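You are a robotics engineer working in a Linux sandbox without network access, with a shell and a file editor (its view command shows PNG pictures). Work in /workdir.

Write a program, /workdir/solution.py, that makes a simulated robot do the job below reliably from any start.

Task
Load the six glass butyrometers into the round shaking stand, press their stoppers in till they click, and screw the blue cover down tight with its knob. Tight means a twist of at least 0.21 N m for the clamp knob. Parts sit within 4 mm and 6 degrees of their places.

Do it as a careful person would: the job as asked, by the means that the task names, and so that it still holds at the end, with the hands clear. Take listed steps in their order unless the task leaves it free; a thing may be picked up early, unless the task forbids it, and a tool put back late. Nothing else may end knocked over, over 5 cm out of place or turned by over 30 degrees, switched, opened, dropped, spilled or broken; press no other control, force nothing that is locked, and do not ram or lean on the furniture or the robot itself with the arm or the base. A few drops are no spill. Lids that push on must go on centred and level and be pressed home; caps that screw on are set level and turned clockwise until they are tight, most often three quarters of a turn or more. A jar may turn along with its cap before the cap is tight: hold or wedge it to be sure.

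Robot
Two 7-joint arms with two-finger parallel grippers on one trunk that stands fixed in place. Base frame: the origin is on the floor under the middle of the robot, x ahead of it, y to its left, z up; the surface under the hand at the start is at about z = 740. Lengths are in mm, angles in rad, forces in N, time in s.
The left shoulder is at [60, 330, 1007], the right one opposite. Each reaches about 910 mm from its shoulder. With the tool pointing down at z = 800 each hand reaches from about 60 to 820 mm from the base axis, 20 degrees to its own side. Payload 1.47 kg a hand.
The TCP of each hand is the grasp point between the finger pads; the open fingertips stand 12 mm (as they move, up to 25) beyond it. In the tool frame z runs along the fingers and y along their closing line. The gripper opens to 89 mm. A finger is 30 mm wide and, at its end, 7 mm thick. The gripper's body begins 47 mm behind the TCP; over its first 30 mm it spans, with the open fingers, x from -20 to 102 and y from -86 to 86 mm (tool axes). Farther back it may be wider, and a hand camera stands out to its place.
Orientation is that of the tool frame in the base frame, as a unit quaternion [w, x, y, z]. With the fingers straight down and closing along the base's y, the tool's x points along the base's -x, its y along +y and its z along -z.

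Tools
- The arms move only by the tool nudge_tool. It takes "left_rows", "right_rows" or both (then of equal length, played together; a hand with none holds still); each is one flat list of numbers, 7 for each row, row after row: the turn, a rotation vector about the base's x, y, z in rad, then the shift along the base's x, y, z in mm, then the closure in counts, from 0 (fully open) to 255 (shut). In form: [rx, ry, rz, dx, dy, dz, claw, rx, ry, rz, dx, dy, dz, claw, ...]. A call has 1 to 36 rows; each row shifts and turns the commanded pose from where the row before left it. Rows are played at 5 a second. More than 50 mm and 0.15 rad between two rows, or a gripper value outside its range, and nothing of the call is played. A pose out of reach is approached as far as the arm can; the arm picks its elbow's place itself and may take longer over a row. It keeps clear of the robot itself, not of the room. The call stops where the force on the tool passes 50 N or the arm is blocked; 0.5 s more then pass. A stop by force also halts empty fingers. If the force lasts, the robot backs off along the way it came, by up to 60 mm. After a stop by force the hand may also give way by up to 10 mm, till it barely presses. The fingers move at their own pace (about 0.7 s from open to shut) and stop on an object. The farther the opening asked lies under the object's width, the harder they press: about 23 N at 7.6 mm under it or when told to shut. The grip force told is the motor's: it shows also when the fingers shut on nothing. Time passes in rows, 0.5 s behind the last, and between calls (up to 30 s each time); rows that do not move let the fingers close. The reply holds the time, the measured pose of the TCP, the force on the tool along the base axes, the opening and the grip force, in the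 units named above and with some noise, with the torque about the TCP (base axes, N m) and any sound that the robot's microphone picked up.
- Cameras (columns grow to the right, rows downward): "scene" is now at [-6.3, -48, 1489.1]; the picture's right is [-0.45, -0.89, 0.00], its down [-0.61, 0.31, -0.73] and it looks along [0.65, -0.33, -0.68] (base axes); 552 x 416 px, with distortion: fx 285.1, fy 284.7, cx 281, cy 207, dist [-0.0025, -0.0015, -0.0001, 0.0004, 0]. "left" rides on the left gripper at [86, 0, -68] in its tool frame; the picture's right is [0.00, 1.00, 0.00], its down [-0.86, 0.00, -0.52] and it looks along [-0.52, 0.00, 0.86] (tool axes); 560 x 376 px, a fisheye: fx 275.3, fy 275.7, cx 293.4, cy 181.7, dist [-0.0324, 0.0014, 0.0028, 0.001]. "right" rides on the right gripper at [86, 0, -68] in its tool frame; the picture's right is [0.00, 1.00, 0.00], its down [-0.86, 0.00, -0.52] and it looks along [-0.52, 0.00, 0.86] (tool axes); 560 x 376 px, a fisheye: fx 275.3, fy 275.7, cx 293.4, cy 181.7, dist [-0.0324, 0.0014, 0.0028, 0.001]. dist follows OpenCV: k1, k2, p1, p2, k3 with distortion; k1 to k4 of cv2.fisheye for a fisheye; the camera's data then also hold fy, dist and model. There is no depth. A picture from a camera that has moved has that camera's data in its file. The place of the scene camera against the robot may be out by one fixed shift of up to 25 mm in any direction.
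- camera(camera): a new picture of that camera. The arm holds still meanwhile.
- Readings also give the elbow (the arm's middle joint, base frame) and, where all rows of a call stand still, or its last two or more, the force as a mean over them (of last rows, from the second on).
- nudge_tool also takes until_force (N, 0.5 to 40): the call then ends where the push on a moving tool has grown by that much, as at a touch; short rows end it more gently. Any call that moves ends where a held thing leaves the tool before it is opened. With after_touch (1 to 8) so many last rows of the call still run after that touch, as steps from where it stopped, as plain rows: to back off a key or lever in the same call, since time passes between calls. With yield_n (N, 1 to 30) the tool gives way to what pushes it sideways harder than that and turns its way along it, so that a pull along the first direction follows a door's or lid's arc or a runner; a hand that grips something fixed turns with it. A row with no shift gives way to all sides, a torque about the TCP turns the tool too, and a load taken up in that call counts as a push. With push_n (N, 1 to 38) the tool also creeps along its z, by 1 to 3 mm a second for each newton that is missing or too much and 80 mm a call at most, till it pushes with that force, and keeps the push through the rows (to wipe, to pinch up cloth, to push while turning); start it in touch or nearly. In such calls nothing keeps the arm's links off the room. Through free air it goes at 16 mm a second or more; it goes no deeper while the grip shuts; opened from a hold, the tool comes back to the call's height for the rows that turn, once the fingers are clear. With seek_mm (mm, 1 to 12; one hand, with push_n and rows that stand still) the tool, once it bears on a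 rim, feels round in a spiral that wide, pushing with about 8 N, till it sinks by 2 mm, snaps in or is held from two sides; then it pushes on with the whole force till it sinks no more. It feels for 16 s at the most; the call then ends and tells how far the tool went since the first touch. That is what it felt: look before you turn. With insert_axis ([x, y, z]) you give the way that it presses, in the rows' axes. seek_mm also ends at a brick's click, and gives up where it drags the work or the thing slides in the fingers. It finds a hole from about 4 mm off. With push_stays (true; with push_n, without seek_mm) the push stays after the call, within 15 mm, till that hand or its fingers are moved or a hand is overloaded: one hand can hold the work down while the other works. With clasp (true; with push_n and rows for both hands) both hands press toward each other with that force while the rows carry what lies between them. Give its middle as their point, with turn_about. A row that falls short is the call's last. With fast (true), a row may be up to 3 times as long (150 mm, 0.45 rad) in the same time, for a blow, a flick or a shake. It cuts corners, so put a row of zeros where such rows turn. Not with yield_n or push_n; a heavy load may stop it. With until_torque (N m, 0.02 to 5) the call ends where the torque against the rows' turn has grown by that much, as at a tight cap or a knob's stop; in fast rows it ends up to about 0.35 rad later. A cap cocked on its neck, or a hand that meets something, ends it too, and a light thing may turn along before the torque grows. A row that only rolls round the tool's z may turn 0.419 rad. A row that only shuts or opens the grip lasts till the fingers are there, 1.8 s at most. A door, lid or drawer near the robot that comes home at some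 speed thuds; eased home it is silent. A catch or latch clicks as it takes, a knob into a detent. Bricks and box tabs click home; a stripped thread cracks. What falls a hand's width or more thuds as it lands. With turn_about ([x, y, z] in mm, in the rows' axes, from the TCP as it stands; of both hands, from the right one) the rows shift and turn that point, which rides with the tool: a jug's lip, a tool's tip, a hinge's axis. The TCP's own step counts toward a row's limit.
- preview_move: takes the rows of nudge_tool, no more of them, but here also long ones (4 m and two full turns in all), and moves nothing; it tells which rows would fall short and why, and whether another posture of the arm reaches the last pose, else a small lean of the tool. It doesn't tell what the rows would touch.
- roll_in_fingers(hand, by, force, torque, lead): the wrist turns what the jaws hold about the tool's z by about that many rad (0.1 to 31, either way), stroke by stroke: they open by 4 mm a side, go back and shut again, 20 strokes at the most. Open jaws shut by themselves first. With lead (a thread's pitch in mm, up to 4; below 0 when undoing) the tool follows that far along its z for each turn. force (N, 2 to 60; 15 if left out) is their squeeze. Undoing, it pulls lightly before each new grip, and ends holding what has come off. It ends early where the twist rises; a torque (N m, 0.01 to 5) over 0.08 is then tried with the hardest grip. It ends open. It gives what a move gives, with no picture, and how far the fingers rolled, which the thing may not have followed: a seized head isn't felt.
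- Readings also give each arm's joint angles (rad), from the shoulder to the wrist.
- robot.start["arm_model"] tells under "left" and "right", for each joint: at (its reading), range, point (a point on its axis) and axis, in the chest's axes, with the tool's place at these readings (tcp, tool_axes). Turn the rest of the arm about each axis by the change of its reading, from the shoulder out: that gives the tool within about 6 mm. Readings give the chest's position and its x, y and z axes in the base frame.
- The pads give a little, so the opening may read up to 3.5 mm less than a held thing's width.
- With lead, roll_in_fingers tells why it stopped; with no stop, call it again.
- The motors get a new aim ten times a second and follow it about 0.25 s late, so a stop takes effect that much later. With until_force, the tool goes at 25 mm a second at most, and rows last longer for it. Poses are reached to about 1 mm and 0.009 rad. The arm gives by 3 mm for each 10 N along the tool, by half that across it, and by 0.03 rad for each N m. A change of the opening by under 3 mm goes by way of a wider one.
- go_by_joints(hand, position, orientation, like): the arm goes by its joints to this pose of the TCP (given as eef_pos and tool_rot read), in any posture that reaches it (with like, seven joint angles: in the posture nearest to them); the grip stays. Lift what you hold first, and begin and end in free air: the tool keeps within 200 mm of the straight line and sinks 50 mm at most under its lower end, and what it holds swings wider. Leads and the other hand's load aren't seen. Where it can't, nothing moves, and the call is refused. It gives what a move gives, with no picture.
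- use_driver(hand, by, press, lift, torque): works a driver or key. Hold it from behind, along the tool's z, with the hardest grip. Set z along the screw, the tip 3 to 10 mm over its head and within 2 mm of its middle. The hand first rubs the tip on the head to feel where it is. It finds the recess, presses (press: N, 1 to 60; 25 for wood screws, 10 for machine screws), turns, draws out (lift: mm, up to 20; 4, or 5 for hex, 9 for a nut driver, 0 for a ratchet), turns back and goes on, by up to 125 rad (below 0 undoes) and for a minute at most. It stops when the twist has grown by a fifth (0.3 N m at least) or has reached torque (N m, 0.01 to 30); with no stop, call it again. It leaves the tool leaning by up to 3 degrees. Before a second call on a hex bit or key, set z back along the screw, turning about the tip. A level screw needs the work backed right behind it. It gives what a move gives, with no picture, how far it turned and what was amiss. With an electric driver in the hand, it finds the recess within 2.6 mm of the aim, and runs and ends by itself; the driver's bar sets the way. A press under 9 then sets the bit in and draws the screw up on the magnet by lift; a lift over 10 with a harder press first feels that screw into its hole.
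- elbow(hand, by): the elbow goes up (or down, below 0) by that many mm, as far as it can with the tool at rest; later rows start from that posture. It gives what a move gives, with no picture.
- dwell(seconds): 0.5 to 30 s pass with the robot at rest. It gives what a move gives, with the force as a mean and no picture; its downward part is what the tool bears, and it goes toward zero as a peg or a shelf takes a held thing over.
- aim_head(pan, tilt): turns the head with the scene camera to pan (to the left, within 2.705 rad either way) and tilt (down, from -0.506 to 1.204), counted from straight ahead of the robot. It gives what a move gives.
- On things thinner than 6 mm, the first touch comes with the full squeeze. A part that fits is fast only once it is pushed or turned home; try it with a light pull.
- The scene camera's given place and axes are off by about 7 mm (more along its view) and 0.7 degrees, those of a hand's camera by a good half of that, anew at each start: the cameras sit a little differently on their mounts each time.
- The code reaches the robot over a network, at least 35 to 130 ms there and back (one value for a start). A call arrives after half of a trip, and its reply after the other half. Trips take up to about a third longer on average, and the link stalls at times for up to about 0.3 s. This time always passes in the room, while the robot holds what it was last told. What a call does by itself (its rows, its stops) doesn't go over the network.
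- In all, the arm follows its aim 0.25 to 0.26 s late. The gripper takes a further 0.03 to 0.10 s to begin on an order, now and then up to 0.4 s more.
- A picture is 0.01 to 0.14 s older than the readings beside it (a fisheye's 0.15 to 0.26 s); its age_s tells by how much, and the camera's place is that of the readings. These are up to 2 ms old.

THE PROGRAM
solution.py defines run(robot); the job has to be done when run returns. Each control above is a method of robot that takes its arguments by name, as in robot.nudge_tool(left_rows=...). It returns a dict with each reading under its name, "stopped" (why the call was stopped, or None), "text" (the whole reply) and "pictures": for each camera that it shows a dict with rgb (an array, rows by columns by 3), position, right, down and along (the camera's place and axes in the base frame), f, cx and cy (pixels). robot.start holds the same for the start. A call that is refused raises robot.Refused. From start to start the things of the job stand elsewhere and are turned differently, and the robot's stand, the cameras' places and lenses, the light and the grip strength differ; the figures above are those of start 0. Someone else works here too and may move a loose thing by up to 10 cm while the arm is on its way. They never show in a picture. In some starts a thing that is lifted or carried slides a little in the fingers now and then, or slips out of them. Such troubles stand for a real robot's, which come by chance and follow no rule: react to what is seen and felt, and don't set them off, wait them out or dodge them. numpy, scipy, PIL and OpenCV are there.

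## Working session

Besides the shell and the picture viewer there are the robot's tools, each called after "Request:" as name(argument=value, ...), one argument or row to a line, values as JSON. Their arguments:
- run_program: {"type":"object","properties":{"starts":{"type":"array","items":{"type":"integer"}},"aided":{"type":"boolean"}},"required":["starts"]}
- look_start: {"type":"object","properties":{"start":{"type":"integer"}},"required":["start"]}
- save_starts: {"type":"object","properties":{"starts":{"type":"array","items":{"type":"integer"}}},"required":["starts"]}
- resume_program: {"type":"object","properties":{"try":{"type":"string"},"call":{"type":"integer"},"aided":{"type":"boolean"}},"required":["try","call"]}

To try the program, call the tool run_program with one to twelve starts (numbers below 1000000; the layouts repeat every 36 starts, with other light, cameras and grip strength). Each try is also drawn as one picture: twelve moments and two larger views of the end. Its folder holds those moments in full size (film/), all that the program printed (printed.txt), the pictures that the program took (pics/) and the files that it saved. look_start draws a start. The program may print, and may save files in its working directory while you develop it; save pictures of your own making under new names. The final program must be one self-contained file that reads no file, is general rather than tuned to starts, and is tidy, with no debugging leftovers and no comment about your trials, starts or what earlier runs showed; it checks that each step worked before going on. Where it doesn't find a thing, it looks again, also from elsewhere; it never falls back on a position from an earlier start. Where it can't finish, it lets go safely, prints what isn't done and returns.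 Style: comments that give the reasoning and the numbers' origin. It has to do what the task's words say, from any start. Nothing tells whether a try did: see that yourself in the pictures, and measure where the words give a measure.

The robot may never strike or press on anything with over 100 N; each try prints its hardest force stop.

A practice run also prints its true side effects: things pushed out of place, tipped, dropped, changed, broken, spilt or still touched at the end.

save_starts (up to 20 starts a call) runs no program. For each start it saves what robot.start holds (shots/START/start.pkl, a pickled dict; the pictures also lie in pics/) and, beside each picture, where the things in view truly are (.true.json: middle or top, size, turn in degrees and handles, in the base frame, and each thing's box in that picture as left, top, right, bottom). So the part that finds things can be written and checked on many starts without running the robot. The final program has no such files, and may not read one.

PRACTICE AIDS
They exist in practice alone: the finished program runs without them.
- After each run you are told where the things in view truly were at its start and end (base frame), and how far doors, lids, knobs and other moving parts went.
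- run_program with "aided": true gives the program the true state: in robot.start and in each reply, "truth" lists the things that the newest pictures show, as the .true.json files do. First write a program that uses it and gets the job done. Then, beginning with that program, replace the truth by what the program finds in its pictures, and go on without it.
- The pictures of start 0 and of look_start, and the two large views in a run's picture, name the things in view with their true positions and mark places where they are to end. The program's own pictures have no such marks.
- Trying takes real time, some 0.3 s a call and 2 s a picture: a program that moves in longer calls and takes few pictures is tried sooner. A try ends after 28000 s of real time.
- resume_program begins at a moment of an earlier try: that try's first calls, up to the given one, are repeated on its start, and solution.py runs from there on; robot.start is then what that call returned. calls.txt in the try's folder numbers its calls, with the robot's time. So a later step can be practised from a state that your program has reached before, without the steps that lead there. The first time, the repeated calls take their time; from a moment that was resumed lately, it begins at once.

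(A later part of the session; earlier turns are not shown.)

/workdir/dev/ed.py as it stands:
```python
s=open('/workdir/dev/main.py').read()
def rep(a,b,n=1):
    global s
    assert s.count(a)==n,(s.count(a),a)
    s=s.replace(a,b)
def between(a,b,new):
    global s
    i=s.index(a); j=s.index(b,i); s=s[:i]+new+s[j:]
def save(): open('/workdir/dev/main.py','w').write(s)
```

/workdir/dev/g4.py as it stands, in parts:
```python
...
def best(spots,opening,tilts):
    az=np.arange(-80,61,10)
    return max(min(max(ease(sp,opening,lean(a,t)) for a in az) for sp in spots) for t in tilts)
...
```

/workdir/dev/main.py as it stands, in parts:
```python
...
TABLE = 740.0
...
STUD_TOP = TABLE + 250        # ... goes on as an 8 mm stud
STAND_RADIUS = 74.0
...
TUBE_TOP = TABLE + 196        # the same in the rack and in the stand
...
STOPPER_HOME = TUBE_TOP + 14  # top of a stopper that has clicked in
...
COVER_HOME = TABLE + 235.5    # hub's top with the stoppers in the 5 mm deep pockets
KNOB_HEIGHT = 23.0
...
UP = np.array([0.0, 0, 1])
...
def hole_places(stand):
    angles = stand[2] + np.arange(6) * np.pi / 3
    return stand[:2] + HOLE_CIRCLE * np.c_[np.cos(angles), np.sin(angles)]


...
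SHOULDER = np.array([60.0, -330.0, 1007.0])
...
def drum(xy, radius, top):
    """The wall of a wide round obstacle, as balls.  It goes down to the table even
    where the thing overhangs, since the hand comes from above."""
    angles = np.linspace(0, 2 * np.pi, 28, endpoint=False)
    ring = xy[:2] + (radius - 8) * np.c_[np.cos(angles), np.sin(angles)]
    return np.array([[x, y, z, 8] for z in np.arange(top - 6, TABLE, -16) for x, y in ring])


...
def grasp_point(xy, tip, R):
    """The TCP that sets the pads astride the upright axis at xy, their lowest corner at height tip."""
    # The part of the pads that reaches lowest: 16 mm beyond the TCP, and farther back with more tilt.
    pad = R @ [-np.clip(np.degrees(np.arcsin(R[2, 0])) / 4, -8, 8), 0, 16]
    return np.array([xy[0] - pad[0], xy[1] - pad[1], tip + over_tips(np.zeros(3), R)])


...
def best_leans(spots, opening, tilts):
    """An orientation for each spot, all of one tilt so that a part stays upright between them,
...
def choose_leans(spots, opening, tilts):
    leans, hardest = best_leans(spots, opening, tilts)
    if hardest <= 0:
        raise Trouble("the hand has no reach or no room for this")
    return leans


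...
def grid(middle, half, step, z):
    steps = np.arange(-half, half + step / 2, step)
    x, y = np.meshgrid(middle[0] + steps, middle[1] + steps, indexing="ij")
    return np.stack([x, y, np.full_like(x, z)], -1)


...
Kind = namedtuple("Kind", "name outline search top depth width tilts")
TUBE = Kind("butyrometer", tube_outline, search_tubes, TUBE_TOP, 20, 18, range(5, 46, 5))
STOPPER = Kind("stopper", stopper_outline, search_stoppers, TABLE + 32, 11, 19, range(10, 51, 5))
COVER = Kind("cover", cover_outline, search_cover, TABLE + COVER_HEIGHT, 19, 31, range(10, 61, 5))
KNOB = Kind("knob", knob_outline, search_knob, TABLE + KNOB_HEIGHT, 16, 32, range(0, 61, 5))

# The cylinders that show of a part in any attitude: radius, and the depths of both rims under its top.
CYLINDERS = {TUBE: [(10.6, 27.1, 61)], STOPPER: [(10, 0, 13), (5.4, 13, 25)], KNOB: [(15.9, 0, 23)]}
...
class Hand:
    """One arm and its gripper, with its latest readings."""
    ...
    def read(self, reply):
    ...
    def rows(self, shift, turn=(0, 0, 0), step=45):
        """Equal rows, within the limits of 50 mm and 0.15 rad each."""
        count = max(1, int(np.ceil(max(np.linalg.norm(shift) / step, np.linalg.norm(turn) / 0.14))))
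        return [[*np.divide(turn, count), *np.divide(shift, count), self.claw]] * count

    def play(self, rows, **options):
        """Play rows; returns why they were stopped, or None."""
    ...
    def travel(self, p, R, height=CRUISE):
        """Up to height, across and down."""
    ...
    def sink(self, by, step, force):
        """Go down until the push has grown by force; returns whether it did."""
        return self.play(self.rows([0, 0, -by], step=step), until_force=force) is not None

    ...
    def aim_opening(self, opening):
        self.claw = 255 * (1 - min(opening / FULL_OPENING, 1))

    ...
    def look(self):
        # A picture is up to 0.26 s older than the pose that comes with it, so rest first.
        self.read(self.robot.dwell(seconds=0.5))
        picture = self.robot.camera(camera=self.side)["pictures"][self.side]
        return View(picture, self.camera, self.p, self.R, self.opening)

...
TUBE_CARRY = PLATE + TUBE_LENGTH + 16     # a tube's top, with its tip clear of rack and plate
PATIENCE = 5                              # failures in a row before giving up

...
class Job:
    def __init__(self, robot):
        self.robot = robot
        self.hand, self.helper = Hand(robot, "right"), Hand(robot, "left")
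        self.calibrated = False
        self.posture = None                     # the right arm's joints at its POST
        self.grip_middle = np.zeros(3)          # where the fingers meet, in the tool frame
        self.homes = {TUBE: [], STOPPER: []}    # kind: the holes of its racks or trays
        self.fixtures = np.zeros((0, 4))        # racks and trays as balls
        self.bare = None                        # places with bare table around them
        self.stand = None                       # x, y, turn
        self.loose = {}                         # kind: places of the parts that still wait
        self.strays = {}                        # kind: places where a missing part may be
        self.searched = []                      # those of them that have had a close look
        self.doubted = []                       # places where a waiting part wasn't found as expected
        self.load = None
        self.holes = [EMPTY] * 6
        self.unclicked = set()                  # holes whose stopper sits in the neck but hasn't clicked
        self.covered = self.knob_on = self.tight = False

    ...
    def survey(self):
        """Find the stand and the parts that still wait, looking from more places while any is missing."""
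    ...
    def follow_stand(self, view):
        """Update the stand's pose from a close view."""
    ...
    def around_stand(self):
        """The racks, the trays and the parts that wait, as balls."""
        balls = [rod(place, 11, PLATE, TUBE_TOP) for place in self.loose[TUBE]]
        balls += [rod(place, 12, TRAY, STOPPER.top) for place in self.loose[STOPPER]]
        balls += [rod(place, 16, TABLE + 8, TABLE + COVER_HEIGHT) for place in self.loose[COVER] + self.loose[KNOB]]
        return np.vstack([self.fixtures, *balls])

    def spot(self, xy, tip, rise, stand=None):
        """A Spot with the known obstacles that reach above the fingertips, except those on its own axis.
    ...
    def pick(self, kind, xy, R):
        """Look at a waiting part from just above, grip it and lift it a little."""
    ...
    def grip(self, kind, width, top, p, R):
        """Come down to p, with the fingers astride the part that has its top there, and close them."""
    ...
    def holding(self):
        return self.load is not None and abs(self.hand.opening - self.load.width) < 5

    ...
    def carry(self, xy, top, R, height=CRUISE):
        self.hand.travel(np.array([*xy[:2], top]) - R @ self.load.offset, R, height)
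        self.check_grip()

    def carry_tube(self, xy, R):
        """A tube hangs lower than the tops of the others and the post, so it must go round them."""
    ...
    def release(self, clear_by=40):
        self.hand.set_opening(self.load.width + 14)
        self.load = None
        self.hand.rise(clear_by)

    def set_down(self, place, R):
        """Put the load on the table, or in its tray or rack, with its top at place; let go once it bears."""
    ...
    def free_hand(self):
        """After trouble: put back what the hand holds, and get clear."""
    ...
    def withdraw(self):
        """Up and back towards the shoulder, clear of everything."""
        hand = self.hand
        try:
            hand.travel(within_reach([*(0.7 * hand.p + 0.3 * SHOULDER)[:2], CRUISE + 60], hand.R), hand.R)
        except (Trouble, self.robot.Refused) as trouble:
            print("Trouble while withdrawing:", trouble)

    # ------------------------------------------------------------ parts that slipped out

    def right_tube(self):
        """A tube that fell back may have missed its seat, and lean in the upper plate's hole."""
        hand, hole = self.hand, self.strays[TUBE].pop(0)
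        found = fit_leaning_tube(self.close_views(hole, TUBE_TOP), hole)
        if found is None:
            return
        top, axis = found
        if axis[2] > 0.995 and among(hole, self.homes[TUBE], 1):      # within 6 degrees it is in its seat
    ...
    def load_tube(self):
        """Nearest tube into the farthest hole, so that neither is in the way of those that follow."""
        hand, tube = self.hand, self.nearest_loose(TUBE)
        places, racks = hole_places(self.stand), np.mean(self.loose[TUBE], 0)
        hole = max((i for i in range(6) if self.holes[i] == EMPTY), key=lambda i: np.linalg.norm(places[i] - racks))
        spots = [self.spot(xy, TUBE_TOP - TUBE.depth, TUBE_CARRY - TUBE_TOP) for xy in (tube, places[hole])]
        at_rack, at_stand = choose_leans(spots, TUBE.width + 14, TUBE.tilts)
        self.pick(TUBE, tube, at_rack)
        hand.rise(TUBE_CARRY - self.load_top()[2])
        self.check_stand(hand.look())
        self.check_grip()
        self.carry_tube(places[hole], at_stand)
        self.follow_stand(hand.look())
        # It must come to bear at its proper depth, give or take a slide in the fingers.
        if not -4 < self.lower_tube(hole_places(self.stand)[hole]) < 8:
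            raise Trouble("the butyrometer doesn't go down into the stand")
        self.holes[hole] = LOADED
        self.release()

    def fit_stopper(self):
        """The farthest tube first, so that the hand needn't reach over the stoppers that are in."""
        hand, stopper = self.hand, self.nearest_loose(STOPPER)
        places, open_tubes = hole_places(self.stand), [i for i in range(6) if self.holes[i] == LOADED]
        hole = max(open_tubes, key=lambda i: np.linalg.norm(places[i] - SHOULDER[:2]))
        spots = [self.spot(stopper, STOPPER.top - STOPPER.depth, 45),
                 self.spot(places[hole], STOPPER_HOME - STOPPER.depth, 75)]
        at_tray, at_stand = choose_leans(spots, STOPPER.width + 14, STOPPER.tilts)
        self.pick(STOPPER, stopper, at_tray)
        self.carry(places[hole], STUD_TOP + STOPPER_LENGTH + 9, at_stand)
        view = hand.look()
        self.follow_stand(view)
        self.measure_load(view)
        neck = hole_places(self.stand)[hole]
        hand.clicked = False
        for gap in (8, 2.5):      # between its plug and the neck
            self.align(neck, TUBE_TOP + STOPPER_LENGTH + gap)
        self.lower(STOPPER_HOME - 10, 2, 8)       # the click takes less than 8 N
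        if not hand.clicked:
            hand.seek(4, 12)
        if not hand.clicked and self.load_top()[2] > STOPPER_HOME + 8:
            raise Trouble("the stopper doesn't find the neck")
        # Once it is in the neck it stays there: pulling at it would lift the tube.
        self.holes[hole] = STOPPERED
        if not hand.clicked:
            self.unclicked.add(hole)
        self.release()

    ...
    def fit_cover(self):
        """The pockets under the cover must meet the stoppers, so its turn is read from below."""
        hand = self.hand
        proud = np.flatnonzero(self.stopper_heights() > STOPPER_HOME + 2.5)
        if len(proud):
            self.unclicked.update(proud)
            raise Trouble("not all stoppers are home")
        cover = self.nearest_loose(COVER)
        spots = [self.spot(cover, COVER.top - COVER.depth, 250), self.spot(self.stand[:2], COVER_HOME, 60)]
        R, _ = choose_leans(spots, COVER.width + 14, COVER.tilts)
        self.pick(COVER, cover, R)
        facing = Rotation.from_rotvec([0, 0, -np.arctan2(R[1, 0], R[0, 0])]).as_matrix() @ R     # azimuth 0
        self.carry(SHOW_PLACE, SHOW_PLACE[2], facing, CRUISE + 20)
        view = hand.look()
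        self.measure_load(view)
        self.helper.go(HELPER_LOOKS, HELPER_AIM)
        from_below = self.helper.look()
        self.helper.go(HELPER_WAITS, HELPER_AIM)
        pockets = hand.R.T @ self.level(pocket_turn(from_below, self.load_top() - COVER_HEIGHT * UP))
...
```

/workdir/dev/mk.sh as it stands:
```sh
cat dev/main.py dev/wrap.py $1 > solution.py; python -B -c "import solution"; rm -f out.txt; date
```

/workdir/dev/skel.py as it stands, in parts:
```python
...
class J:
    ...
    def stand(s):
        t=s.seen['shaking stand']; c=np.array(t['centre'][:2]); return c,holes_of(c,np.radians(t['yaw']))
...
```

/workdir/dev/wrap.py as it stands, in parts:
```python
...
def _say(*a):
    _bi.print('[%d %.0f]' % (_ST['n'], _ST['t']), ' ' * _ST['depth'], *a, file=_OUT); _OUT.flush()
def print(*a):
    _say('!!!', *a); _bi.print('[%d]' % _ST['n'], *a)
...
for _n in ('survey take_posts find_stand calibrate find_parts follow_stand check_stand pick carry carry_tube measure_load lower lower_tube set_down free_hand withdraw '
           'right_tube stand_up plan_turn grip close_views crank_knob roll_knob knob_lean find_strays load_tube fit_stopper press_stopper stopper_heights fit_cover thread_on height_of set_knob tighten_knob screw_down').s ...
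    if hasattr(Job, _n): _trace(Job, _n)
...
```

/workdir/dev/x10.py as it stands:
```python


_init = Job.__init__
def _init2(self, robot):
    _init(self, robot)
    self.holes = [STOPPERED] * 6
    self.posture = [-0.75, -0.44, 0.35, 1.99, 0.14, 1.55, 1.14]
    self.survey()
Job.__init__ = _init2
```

```bash
cd /workdir/dev; cat > e51.py <<'E'
exec(open('ed.py').read())
rep('''KNOB = Kind("knob", knob_outline, search_knob, TABLE + KNOB_HEIGHT, 16, 32, range(0, 61, 5))
''','''KNOB = Kind("knob", knob_outline, search_knob, TABLE + KNOB_HEIGHT, 16, 32, range(0, 61, 5))
STUD = Kind("stand's stud", None, None, STUD_TOP, 20, 8, range(0, 46, 5))      # the stand is lifted by it
''')
rep('''PATIENCE = 5   ''','''LEEWAY = 45                               # so far the stand may be shifted: under the task's 5 cm
PATIENCE = 5   ''')
rep('''        self.stand = None                       # x, y, turn
''','''        self.stand = None                       # x, y, turn
        self.shifted = np.zeros(3)              # by how much of that the hand has changed it
''')
rep('''    # ------------------------------------------------------------ parts that slipped out
''','''    # ------------------------------------------------------------ a stand that is in the way

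    def make_room(self, kind, spots):
        """The leans for a part's spots(stand).  Someone may have moved the stand, or the part,
        to where there are none; then the stand is first shifted to where it serves best."""
        def plan(shift):
            return best_leans(spots(self.stand + shift), kind.width + 14, kind.tilts)

        leans, hardest = plan(0)
        if hardest > 0:
            return leans
        options = [(plan(shift)[1], shift) for shift in self.free_shifts()]
        # Other things being equal, the shorter shift wins.
        shift = max((option for option in options if option[0] > 0), default=None,
                    key=lambda option: option[0] - 0.005 * np.linalg.norm(option[1]))
        if shift is not None:
            self.shift_stand(shift[1])
        return choose_leans(spots(self.stand), kind.width + 14, kind.tilts)

    def free_shifts(self):
        """The shifts that keep the stand off its neighbours, and within LEEWAY of where it was left."""
        balls = np.vstack([self.around_stand(), *[drum(xy, 72, TABLE + 8) for xy in self.loose[COVER]]])

        def gap(shift):
            return (np.linalg.norm(balls[:, :2] - (self.stand + shift)[:2], axis=1) - balls[:, 3]).min() - STAND_RADIUS

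        offsets = grid((0, 0), LEEWAY, LEEWAY / 3, 0).reshape(-1, 3)
        shifts = offsets[np.linalg.norm(offsets, axis=1) <= LEEWAY] - self.shifted
        # The corners of a rack stand out from its balls by up to 20 mm.
        return [shift for shift in shifts if gap(shift) >= min(gap(0), 20)]

    def shift_stand(self, shift):
        """Carry the stand by its stud, unturned and so low that it can neither swing nor fall."""
        hand, tip = self.hand, STUD.top - STUD.depth
        farther = max(self.stand, self.stand + shift, key=lambda stand: np.linalg.norm(stand[:2] - SHOULDER[:2]))
        R, = choose_leans([self.spot(farther[:2], tip, 45, farther)], STUD.width + 16, STUD.tilts)

        def grasp():
            return grasp_point(self.stand, tip, R) - R @ self.grip_middle

        hand.aim_opening(STUD.width + 16)
        hand.travel(grasp() + 45 * UP, R)
        self.follow_stand(hand.look())
        self.grip(STUD, STUD.width, np.array([*self.stand[:2], STUD.top]), grasp(), R)
        start = hand.p
        # Whatever stops one of these moves, the stand is set down again before the fingers open.
        hand.play(hand.rows(9 * UP, step=3))
        hand.play(hand.rows(shift, step=5), until_force=5)
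        hand.sink(15, 1, 3)
        moved = (hand.p - start) * [1, 1, 0] * self.holding()
        self.release()
        self.stand, self.shifted = self.stand + moved, self.shifted + moved
        self.follow_stand(hand.look())

    # ------------------------------------------------------------ parts that slipped out
''')
rep('''        spots = [self.spot(xy, TUBE_TOP - TUBE.depth, TUBE_CARRY - TUBE_TOP) for xy in (tube, places[hole])]
        at_rack, at_stand = choose_leans(spots, TUBE.width + 14, TUBE.tilts)
''','''        at_rack, at_stand = self.make_room(TUBE, lambda stand: [
            self.spot(xy, TUBE_TOP - TUBE.depth, TUBE_CARRY - TUBE_TOP, stand)
            for xy in (tube, hole_places(stand)[hole])])
''')
rep("self.carry_tube(places[hole], at_stand)","self.carry_tube(hole_places(self.stand)[hole], at_stand)")
rep('''        spots = [self.spot(stopper, STOPPER.top - STOPPER.depth, 45),
                 self.spot(places[hole], STOPPER_HOME - STOPPER.depth, 75)]
        at_tray, at_stand = choose_leans(spots, STOPPER.width + 14, STOPPER.tilts)
''','''        at_tray, at_stand = self.make_room(STOPPER, lambda stand: [
            self.spot(stopper, STOPPER.top - STOPPER.depth, 45, stand),
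            self.spot(hole_places(stand)[hole], STOPPER_HOME - STOPPER.depth, 75, stand)])
''')
rep("self.carry(places[hole], STUD_TOP","self.carry(hole_places(self.stand)[hole], STUD_TOP")
rep('''        spots = [self.spot(cover, COVER.top - COVER.depth, 250), self.spot(self.stand[:2], COVER_HOME, 60)]
        R, _ = choose_leans(spots, COVER.width + 14, COVER.tilts)
''','''        R, _ = self.make_room(COVER, lambda stand: [self.spot(cover, COVER.top - COVER.depth, 250, stand),
                                                    self.spot(stand[:2], COVER_HOME, 60, stand)])
''')
save()
E
python e51.py; sed -i "s/'right_tube stand_up plan_turn/'make_room shift_stand right_tube stand_up plan_turn/" wrap.py
cat > x14.py <<'E'


# staging: put the stand or the cover where someone else might have
_STAGE = {(673,-396): ('s', 648,-311), (682,-418): ('s', 766,-439), (637,-399): ('s', 664,-327), (651,-391): ('s', 701,-345),
          (662,-412): ('s', 619,-334), (650,-370): ('s', 636,-306), (681,-445): ('s', 744,-445), (660,-394): ('c', 930,-292),
          (663,-368): ('c', 905,-358), (649,-385): ('s', 702,-362)}
_init = Job.__init__
def _init2(self, robot):
    _init(self, robot)
    try:
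        self.survey()
        key = min(_STAGE, key=lambda k: np.linalg.norm(k - self.stand[:2]))
        if np.linalg.norm(key - self.stand[:2]) < 4:
            what, *xy = _STAGE[key]
            if what == 's':
                self.shift_stand(np.array([*(xy - self.stand[:2]), 0]))
            else:
                cover = self.loose[COVER][0]
                a, b = choose_leans([self.spot(p, COVER.top - COVER.depth, 60) for p in (cover, np.array(xy, float))], 45, COVER.tilts)
                self.pick(COVER, cover, a); self.set_down(np.array([*xy, COVER.top]), b)
            self.shifted = np.zeros(3)
    except Trouble as t:
        print('staging', t); self.free_hand()
    _say('STAGED')
Job.__init__ = _init2
_play = Hand.play
def _play2(self, rows, **k):
    r = _play(self, rows, **k)
    if _ST['tag'].endswith('shift_stand'): _say('   play', np.sum(rows, 0)[3:6], k, self.p, 'F', _LOG[-1][2]['right_force'], 'T', _LOG[-1][2]['right_torque'], 'w', self.opening)
    return r
Hand.play = _play2
E
cd ..; sh dev/mk.sh dev/x10.py; cat dev/main.py dev/wrap.py dev/x14.py > /tmp/staged.py; grep -n camera runs/047_start138/calls.txt | sed -n 52,62p; sed -n 395,420p runs/047_start138/calls.txt
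```

```text
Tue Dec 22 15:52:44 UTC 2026
420:420 603.2 s camera
424:424 606.6 s camera
429:429 613.6 s camera
436:436 620.0 s camera
446:446 631.8 s camera
450:450 635.1 s camera
454:454 638.5 s camera
459:459 645.4 s camera
466:466 651.6 s camera
475:475 662.8 s camera
479:479 666.3 s camera
395 577.3 s nudge_tool
396 578.3 s nudge_tool
397 579.6 s nudge_tool
398 581.2 s nudge_tool
399 582.5 s nudge_tool
400 583.7 s dwell
401 583.8 s camera
402 585.1 s nudge_tool
403 586.3 s nudge_tool
404 587.7 s nudge_tool
405 588.8 s dwell
406 588.9 s camera
407 590.4 s nudge_tool
408 591.2 s nudge_tool
409 593.5 s go_by_joints
410 594.3 s nudge_tool
411 595.7 s nudge_tool
412 596.9 s nudge_tool
413 597.9 s nudge_tool
414 598.7 s nudge_tool
415 599.8 s dwell
416 599.9 s camera
417 601.0 s nudge_tool
418 602.0 s nudge_tool
419 603.1 s dwell
420 603.2 s camera
```

Request:
resume_program(
  try="047_start138",
  call=401,
  aided=true,
)

```text
start 138: the program ran to its end; ended at 622 s after 33 calls; force stops 0; side effects: none; picture: runs/048_start138/film.png
truly, at the start (base frame, mm): shaking stand middle [660.0, -394.0, 865.0], turned -153.0 degrees; butyrometer middle [502.0, -445.0, 841.0], turned -135.0 degrees; butyrometer middle [442.0, -506.0, 841.0], turned -135.0 degrees; butyrometer middle [555.0, -499.0, 841.0], turned -135.0 degrees; butyrometer middle [495.0, -559.0, 841.0], turned -135.0 degrees; butyrometer middle [608.0, -552.0, 841.0], turned -135.0 degrees; butyrometer middle [548.0, -612.0, 841.0], turned -135.0 degrees; stand cover middle [883.0, -272.0, 755.0], turned -129.0 degrees; rubber stopper middle [646.0, -172.0, 759.0], turned -135.0 degrees; rubber stopper middle [688.0, -129.0, 759.0], turned -135.0 degrees; rubber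 stopper middle [682.0, -209.0, 759.0], turned -135.0 degrees; rubber stopper middle [725.0, -166.0, 759.0], turned -135.0 degrees; rubber stopper middle [719.0, -245.0, 759.0], turned -135.0 degrees; rubber stopper middle [762.0, -203.0, 759.0], turned -135.0 degrees; clamp knob middle [798.0, -141.0, 751.0], turned -132.0 degrees
truly, at the end (base frame, mm): shaking stand middle [634.0, -314.0, 865.0], turned -153.0 degrees; butyrometer middle [636.0, -262.0, 841.0], turned -155.0 degrees; butyrometer middle [679.0, -343.0, 841.0], turned -156.0 degrees; butyrometer middle [681.0, -291.0, 841.0], turned -115.0 degrees; butyrometer middle [588.0, -338.0, 841.0], turned -145.0 degrees; butyrometer middle [591.0, -286.0, 841.0], turned -96.0 degrees; butyrometer middle [631.0, -367.0, 841.0], turned -85.0 degrees; stand cover middle [883.0, -272.0, 755.0], turned -129.0 degrees; rubber stopper middle [636.0, -262.0, 937.0], turned -125.0 degrees; rubber stopper middle [588.0, -338.0, 937.0], turned -145.0 degrees; rubber stopper middle [678.0, -343.0, 937.0], turned 4.0 degrees; rubber stopper middle [591.0, -286.0, 937.0], turned -84.0 degrees; rubber stopper middle [681.0, -291.0, 937.0], turned -126.0 degrees; rubber stopper middle [631.0, -366.0, 937.0], turned -54.0 degrees; clamp knob middle [798.0, -141.0, 751.0], turned -132.0 degrees; lock ring middle [962.0, 99.0, 762.0], turned -135.0 degrees
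le "solution.py", line 1090, in calibrate
    views = views + [hand.look_at(np.array([*self.stand[:2], PLATE]), *look) for look in CALIBRATION]
                     ~~~~~~~~~~~~^^^^^^^^^^^^^^^^^^^^^^^^^^^^^^^^^^^^^^^^^^^
  File "solution.py", line 923, in look_at
    self.travel(within_reach(p, R), R)
    ~~~~~~~~~~~^^^^^^^^^^^^^^^^^^^^^^^
  File "solution.py", line 828, in travel
    self.go(down[0], R)
    ~~~~~~~^^^^^^^^^^^^
  File "solution.py", line 819, in go
    raise Trouble("the %s hand doesn't get to its place" % self.side)
<run_path>.Trouble: the right hand doesn't get to its place
```

```bash
cd /workdir; grep -v "^  \|Traceback" runs/048_start138/out.txt | head -30; cat dev/q2.py; python dev/q2.py 048_start138 0 34
```

```text
[0 0]  survey
[0 0]   change_posture [ 400. -430. 1120.] R(az-90,t0) [7]
[0 0]    climb 1120.0
[17 601]   find_stand [3]
[17 601]    = find_stand [1033.1   83.7   -0. ]
[17 601]   calibrate [3]
<run_path>.Trouble: the right hand doesn't get to its place

import pickle,sys,numpy as np
from scipy.spatial.transform import Rotation
np.set_printoptions(suppress=True,precision=2,linewidth=200)
L=pickle.load(open(f'/workdir/runs/{sys.argv[1]}/log.pkl','rb')); a,b=int(sys.argv[2]),int(sys.argv[3]); last=None
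for i,(n,kw,r,tag) in enumerate(L):
    if a<=i<=b and 'right_joint angles' in r:
        q=np.array(r['right_joint angles'])
        if last is not None and np.abs(q-last).max()<0.1 and 'out of reach' not in r['text']: continue
        last=q; w,x,y,z=r['right_tool_rot']; R=Rotation.from_quat([x,y,z,w]).as_matrix()
        t=[l[l.find('row'):][:90] for l in r['text'].split('\n') if 'out of reach' in l]
        print(i,n[:5],tag.split('/',1)[-1][-24:],np.round(r['right_eef_pos']).astype(int),'az%.0f t%.0f'%(np.degrees(np.arctan2(R[1,0],R[0,0])),np.degrees(np.arccos(-R[2,2]))),q,*t)
0 start  [ 540 -349 1045] az20 t45 [-0.67 -0.45  0.5   2.46  1.1   0.62 -1.26]
1 nudge vey/change_posture/climb [ 539 -349 1120] az20 t45 [-0.73 -0.53  0.47  2.31  0.95  0.81 -1.09]
2 go_by survey/change_posture [ 400 -430 1120] az-90 t0 [-0.73 -0.43  0.33  2.    0.14  1.56  1.14]
4 nudge survey [ 424 -443 1123] az-71 t11 [-0.66 -0.47  0.32  2.06  0.05  1.37  0.86]
5 nudge survey [ 439 -452 1126] az-58 t18 [-0.61 -0.5   0.28  2.13  0.01  1.22  0.66]
6 nudge survey [ 454 -461 1128] az-44 t24 [-0.55 -0.54  0.24  2.21 -0.02  1.05  0.44]
7 nudge survey [ 469 -471 1130] az-30 t31 [-0.49 -0.56  0.16  2.28 -0.03  0.88  0.21]
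10 nudge survey [ 515 -410 1131] az-30 t31 [-0.49 -0.45  0.33  2.18 -0.07  0.89  0.41]
11 nudge survey [ 561 -349 1130] az-30 t31 [-0.5  -0.31  0.49  2.04 -0.16  0.91  0.61]
14 nudge survey [ 618 -259 1123] az-30 t31 [-0.47 -0.02  0.71  1.78 -0.42  1.02  0.94]
15 nudge survey [ 639 -230 1122] az-30 t31 [-0.4   0.11  0.75  1.66 -0.54  1.09  1.04]
18 nudge survey/calibrate [ 690 -132 1089] az-22 t31 [-0.17  0.44  0.8   1.39 -0.8   1.17  1.12]
19 nudge survey/calibrate [ 755    3 1044] az-10 t30 [ 0.33  0.96  0.67  0.63 -0.95  1.31  0.91]
22 nudge survey/calibrate [ 730  -49 1047] az38 t17 [ 0.02  0.94  0.98  0.73 -0.73  1.42 -0.06]
23 nudge survey/calibrate [ 726  -57 1047] az45 t15 [ 0.06  0.98  0.97  0.61 -0.72  1.51 -0.21]
26 nudge survey/calibrate [ 851   15 1044] az20 t50 [ 0.17  1.11  0.75  0.65 -0.95  0.69  0.39]
29 nudge survey/calibrate [ 705   10 1046] az-34 t47 [ 0.46  0.76  0.46  1.01 -1.14  1.35  1.58]
30 nudge survey/calibrate [ 641    9 1045] az-55 t45 [ 0.68  0.94  0.36  0.62 -1.07  1.8   1.74]
33 nudge survey/calibrate [ 643    4 1046] az-59 t43 [ 0.74  1.07  0.32  0.35 -1.04  1.87  1.68] row 1 (row 1: the arm is stretched; short by 5.0 mm and 0.07 rad)
```

```bash
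cd /workdir; cat dev/x10.py > dev/x15.py; cat >> dev/x15.py <<'E'
_fs = Job.find_stand
Job.find_stand = lambda self, views: _fs(self, views) if self.calibrated else np.array([634., -314, np.radians(27)])
E
sed -n '/^_play = /,$p' dev/x14.py >> dev/x15.py; sh dev/mk.sh dev/x15.py
```

```text
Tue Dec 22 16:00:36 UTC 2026
```

Request:
resume_program(
  try="047_start138",
  call=401,
  aided=true,
)

```text
start 138: the program ran to its end; ended at 663 s after 75 calls; force stops 0; side effects: none; picture: runs/049_start138/film.png
truly, at the start (base frame, mm): shaking stand middle [660.0, -394.0, 865.0], turned -153.0 degrees; butyrometer middle [502.0, -445.0, 841.0], turned -135.0 degrees; butyrometer middle [442.0, -506.0, 841.0], turned -135.0 degrees; butyrometer middle [555.0, -499.0, 841.0], turned -135.0 degrees; butyrometer middle [495.0, -559.0, 841.0], turned -135.0 degrees; butyrometer middle [608.0, -552.0, 841.0], turned -135.0 degrees; butyrometer middle [548.0, -612.0, 841.0], turned -135.0 degrees; stand cover middle [883.0, -272.0, 755.0], turned -129.0 degrees; rubber stopper middle [646.0, -172.0, 759.0], turned -135.0 degrees; rubber stopper middle [688.0, -129.0, 759.0], turned -135.0 degrees; rubber stopper middle [682.0, -209.0, 759.0], turned -135.0 degrees; rubber stopper middle [725.0, -166.0, 759.0], turned -135.0 degrees; rubber stopper middle [719.0, -245.0, 759.0], turned -135.0 degrees; rubber stopper middle [762.0, -203.0, 759.0], turned -135.0 degrees; clamp knob middle [798.0, -141.0, 751.0], turned -132.0 degrees
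truly, at the end (base frame, mm): shaking stand middle [634.0, -314.0, 865.0], turned -153.0 degrees; butyrometer middle [636.0, -262.0, 841.0], turned -155.0 degrees; butyrometer middle [679.0, -343.0, 841.0], turned -156.0 degrees; butyrometer middle [681.0, -291.0, 841.0], turned -115.0 degrees; butyrometer middle [588.0, -338.0, 841.0], turned -145.0 degrees; butyrometer middle [591.0, -286.0, 841.0], turned -96.0 degrees; butyrometer middle [631.0, -367.0, 841.0], turned -85.0 degrees; stand cover middle [883.0, -272.0, 755.0], turned -129.0 degrees; rubber stopper middle [636.0, -262.0, 937.0], turned -125.0 degrees; rubber stopper middle [588.0, -338.0, 937.0], turned -145.0 degrees; rubber stopper middle [678.0, -343.0, 937.0], turned 4.0 degrees; rubber stopper middle [591.0, -286.0, 937.0], turned -84.0 degrees; rubber stopper middle [681.0, -291.0, 937.0], turned -126.0 degrees; rubber stopper middle [631.0, -366.0, 937.0], turned -54.0 degrees; clamp knob middle [798.0, -141.0, 751.0], turned -132.0 degrees
([self.p, *points], points) for row in self.rows(b - a)], **options)
    ~~~~~~~~~^^^^^^^^^^^^^^^^^^^^^^^^^^^^^^^^^^^^^^^^^^^^^^^^^^^^^^^^^^^^^^^^^^^^^^^^^^^^^^^^^^^^^^^^^
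  File "solution.py", line 789, in move
    stopped = self.play(rows, **options)
  File "solution.py", line 1884, in _play2
    if _ST['tag'].endswith('shift_stand'): _say('   play', np.sum(rows, 0)[3:6], k, self.p, 'F', _LOG[-1][2]['right_force'], 'T', _LOG[-1][2]['right_torque'], 'w', self.opening)
                                                           ~~~~~~~~~~~~~~~^^^^^
IndexError: invalid index to scalar variable.
```

```bash
cd /workdir; sed -i "s/if _ST\['tag'\].endswith('shift_stand'):/if rows and _ST['tag'].endswith('shift_stand'):/" dev/x14.py dev/x15.py; sh dev/mk.sh dev/x15.py
```

```text
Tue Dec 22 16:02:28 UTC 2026
```

Request:
resume_program(
  try="047_start138",
  call=401,
  aided=true,
)

```text
start 138: the program ran to its end; ended at 895 s after 274 calls; force stops 0; side effects: none; picture: runs/050_start138/film.png
truly, at the start (base frame, mm): shaking stand middle [660.0, -394.0, 865.0], turned -153.0 degrees; butyrometer middle [502.0, -445.0, 841.0], turned -135.0 degrees; butyrometer middle [442.0, -506.0, 841.0], turned -135.0 degrees; butyrometer middle [555.0, -499.0, 841.0], turned -135.0 degrees; butyrometer middle [495.0, -559.0, 841.0], turned -135.0 degrees; butyrometer middle [608.0, -552.0, 841.0], turned -135.0 degrees; butyrometer middle [548.0, -612.0, 841.0], turned -135.0 degrees; stand cover middle [883.0, -272.0, 755.0], turned -129.0 degrees; rubber stopper middle [646.0, -172.0, 759.0], turned -135.0 degrees; rubber stopper middle [688.0, -129.0, 759.0], turned -135.0 degrees; rubber stopper middle [682.0, -209.0, 759.0], turned -135.0 degrees; rubber stopper middle [725.0, -166.0, 759.0], turned -135.0 degrees; rubber stopper middle [719.0, -245.0, 759.0], turned -135.0 degrees; rubber stopper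 middle [762.0, -203.0, 759.0], turned -135.0 degrees; clamp knob middle [798.0, -141.0, 751.0], turned -132.0 degrees
truly, at the end (base frame, mm): shaking stand middle [634.0, -314.0, 865.0], turned -153.0 degrees; butyrometer middle [636.0, -262.0, 841.0], turned -155.0 degrees; butyrometer middle [678.0, -343.0, 841.0], turned -157.0 degrees; butyrometer middle [681.0, -291.0, 841.0], turned -116.0 degrees; butyrometer middle [588.0, -338.0, 841.0], turned -144.0 degrees; butyrometer middle [591.0, -286.0, 841.0], turned -97.0 degrees; butyrometer middle [631.0, -367.0, 841.0], turned -85.0 degrees; stand cover middle [883.0, -272.0, 755.0], turned -129.0 degrees; rubber stopper middle [636.0, -262.0, 937.0], turned -126.0 degrees; rubber stopper middle [588.0, -338.0, 937.0], turned -144.0 degrees; rubber stopper middle [678.0, -343.0, 937.0], turned 4.0 degrees; rubber stopper middle [591.0, -286.0, 937.0], turned -85.0 degrees; rubber stopper middle [681.0, -291.0, 937.0], turned -127.0 degrees; rubber stopper middle [631.0, -367.0, 937.0], turned -54.0 degrees; clamp knob middle [798.0, -141.0, 751.0], turned -132.0 degrees
[90] Trouble: the hand has no reach or no room for this
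[136] Trouble: the stand is not where it was
[182] Trouble: the hand has no reach or no room for this
[227] Trouble: the hand has no reach or no room for this
[271] Trouble: the stand is not where it was
[274] Not done: 1 cover(s) to put in, 1 knob(s) to put in, the knob to tighten.
```

```bash
cd /workdir; sed -n '/make_room/,$p' runs/050_start138/out.txt | grep -v " fit Fit" | head -70 | cut -c1-220
```

```text
[76 667]   make_room cover <function Job.fit_cover.<locals>.<lambda> at 0x7fc3455fd1c0>
[76 667]    shift_stand [  0. -45.   0.]
[77 673]        play [ 20.2 -23.3 -44.8] {} [ 633.9 -311.9 1039.2] F [-0.4, -0.6, 0.0] T [-0.01, 0.0, 0.0] w 24.3
[79 674]     follow_stand view
[79 674]      = follow_stand None stand [ 634. -313.] 27.0 TRUE [634.0, -314.0] -153.0
[79 674]     grip stand's stud 8 [ 634. -313.  990.] [ 633.8 -313.8  994. ] R(az-20,t0)
[84 680]        play [0. 0. 9.] {} [ 633.4 -313.6  996.7] F [-0.3, -0.7, -14.2] T [0.15, -0.01, -0.01] w 8.0
[85 681]        > nudge_tool {'until_force': 5} | row 1: touch | [] F [-3.1, -2.3, -5.6] z [633.5, -313.3, 999.7] 
[85 681]        play [  0. -45.   0.] {'until_force': 5} [ 633.5 -313.3  999.7] F [-3.1, -2.3, -5.6] T [-0.05, 0.07, 0.01] w 7.1
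[86 682]        > nudge_tool {'until_force': 3} | row 5: touch | [] F [-3.0, -2.1, -6.1] z [633.4, -313.3, 999.7] 
[86 682]        play [  0.   0. -15.] {'until_force': 3} [ 633.4 -313.3  999.7] F [-3.0, -2.1, -6.1] T [-0.03, 0.06, 0.03] w 7.1
[87 684]        play [0. 0. 0.] {} [ 633.5 -313.3 1000.1] F [-0.3, 0.3, -0.2] T [0.01, -0.02, -0.01] w 22.1
[88 685]        play [ 0.  0. 40.] {} [ 633.7 -312.7 1039.9] F [0.6, 0.3, -0.8] T [0.03, 0.04, 0.0] w 22.1
[90 686]     follow_stand view
[90 686]      = follow_stand None stand [ 634.  -312.8] 26.7 TRUE [634.0, -314.0] -153.0
[90 686]  !!! Trouble: the hand has no reach or no room for this
[90 686]  free_hand
[91 688]  survey
[91 688]   change_posture [ 400. -430. 1120.] R(az-90,t0) [7]
[91 688]    climb 1120.0
[108 703]   find_stand [3]
[108 703]    = find_stand [ 634.3 -312.7    0.5]
[108 703]   find_parts [3]
[108 703]    = find_parts {'butyrometer': [], 'stopper': [], 'cover': [[883.0, -271.0]], 'knob': [[798.0, -139.0]]}
[108 703]   find_strays [3] butyrometer
[108 703]    = find_strays [0]
[108 703]   find_strays [3] stopper
[108 703]    = find_strays [0]
[108 703]   find_strays [3] knob
[108 703]    = find_strays [0]
[108 703]   = survey None stand [ 634.3 -312.7] 26.8 TRUE [634.0, -314.0] -153.0
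[108 703]  fit_cover
[108 703]   stopper_heights
[121 718]    = stopper_heights [950.8 950.4 950.6 950.5 950.6 951. ] stand [ 634.2 -312.7] 26.8 TRUE [634.0, -314.0] -153.0
[121 718]   make_room cover <function Job.fit_cover.<locals>.<lambda> at 0x7fc3455fede0>
[121 718]    shift_stand [  0.1 -45.5   0. ]
[122 722]        play [ 19.4 -23.2 -45.1] {} [ 634.1 -312.5 1039.2] F [0.0, 0.0, -0.4] T [-0.03, 0.0, -0.01] w 23.5
[124 723]     follow_stand view
[124 723]      = follow_stand None stand [ 634.1 -312.9] 26.7 TRUE [634.0, -314.0] -153.0
[124 723]     grip stand's stud 8 [ 634.1 -312.9  990. ] [ 633.9 -313.7  994. ] R(az-20,t0)
[130 730]        play [0. 0. 9.] {} [ 633.6 -313.5  998.1] F [0.1, 0.9, -12.6] T [0.05, 0.03, 0.0] w 8.2
[131 732]        > nudge_tool {'until_force': 5} | row 8: touch | [] F [-1.4, 3.8, -6.8] z [634.9, -331.4, 1005.1] 
[131 732]        play [  0.1 -45.5   0. ] {'until_force': 5} [ 634.9 -331.4 1005.1] F [-1.4, 3.8, -6.8] T [0.32, -0.05, 0.01] w 7.5
[132 733]        > nudge_tool {'until_force': 3} | row 4: touch | [] F [0.4, 4.5, -6.9] z [635.7, -326.3, 1003.8] 
[132 733]        play [  0.   0. -15.] {'until_force': 3} [ 635.7 -326.3 1003.8] F [0.4, 4.5, -6.9] T [0.18, -0.04, 0.0] w 7.5
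[133 735]        play [0. 0. 0.] {} [ 636.9 -324.3 1008.1] F [0.2, 2.9, -0.7] T [0.02, -0.02, -0.02] w 22.7
[134 736]        play [ 0.  0. 40.] {} [ 635.8 -330.7 1044.8] F [0.4, 0.1, -0.7] T [0.07, 0.01, -0.02] w 21.8
[136 737]     follow_stand view
[136 737]  !!! Trouble: the stand is not where it was
[136 737]  free_hand
[137 738]  survey
[137 738]   change_posture [ 400. -430. 1120.] R(az-90,t0) [7]
[137 738]    climb 1120.0
[156 756]   find_stand [3]
[156 756]    = find_stand [ 633.9 -313.2    0.5]
[156 756]   find_parts [3]
[156 756]    = find_parts {'butyrometer': [], 'stopper': [], 'cover': [[883.0, -271.0]], 'knob': [[798.0, -139.0]]}
[156 756]   find_strays [3] butyrometer
[156 756]    = find_strays [0]
[156 756]   find_strays [3] stopper
[156 756]    = find_strays [0]
[156 756]   find_strays [3] knob
[156 756]    = find_strays [0]
[156 756]   = survey None stand [ 633.9 -313.2] 27.1 TRUE [634.0, -314.0] -153.0
[156 756]  fit_cover
[156 756]   stopper_heights
[169 771]    = stopper_heights [949.9 950.2 950.4 950.2 950.2 950. ] stand [ 633.8 -313. ] 27.1 TRUE [634.0, -314.0] -153.0
[169 771]   make_room cover <function Job.fit_cover.<locals>.<lambda> at 0x7fc3455ffb00>
[169 771]    shift_stand [ -2.1 -32.6   0. ]
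[170 777]        play [ 19.6 -22.6 -45.5] {} [ 634.1 -313.2 1038.6] F [-0.4, 0.0, -0.4] T [0.02, -0.02, 0.0] w 23.4
```

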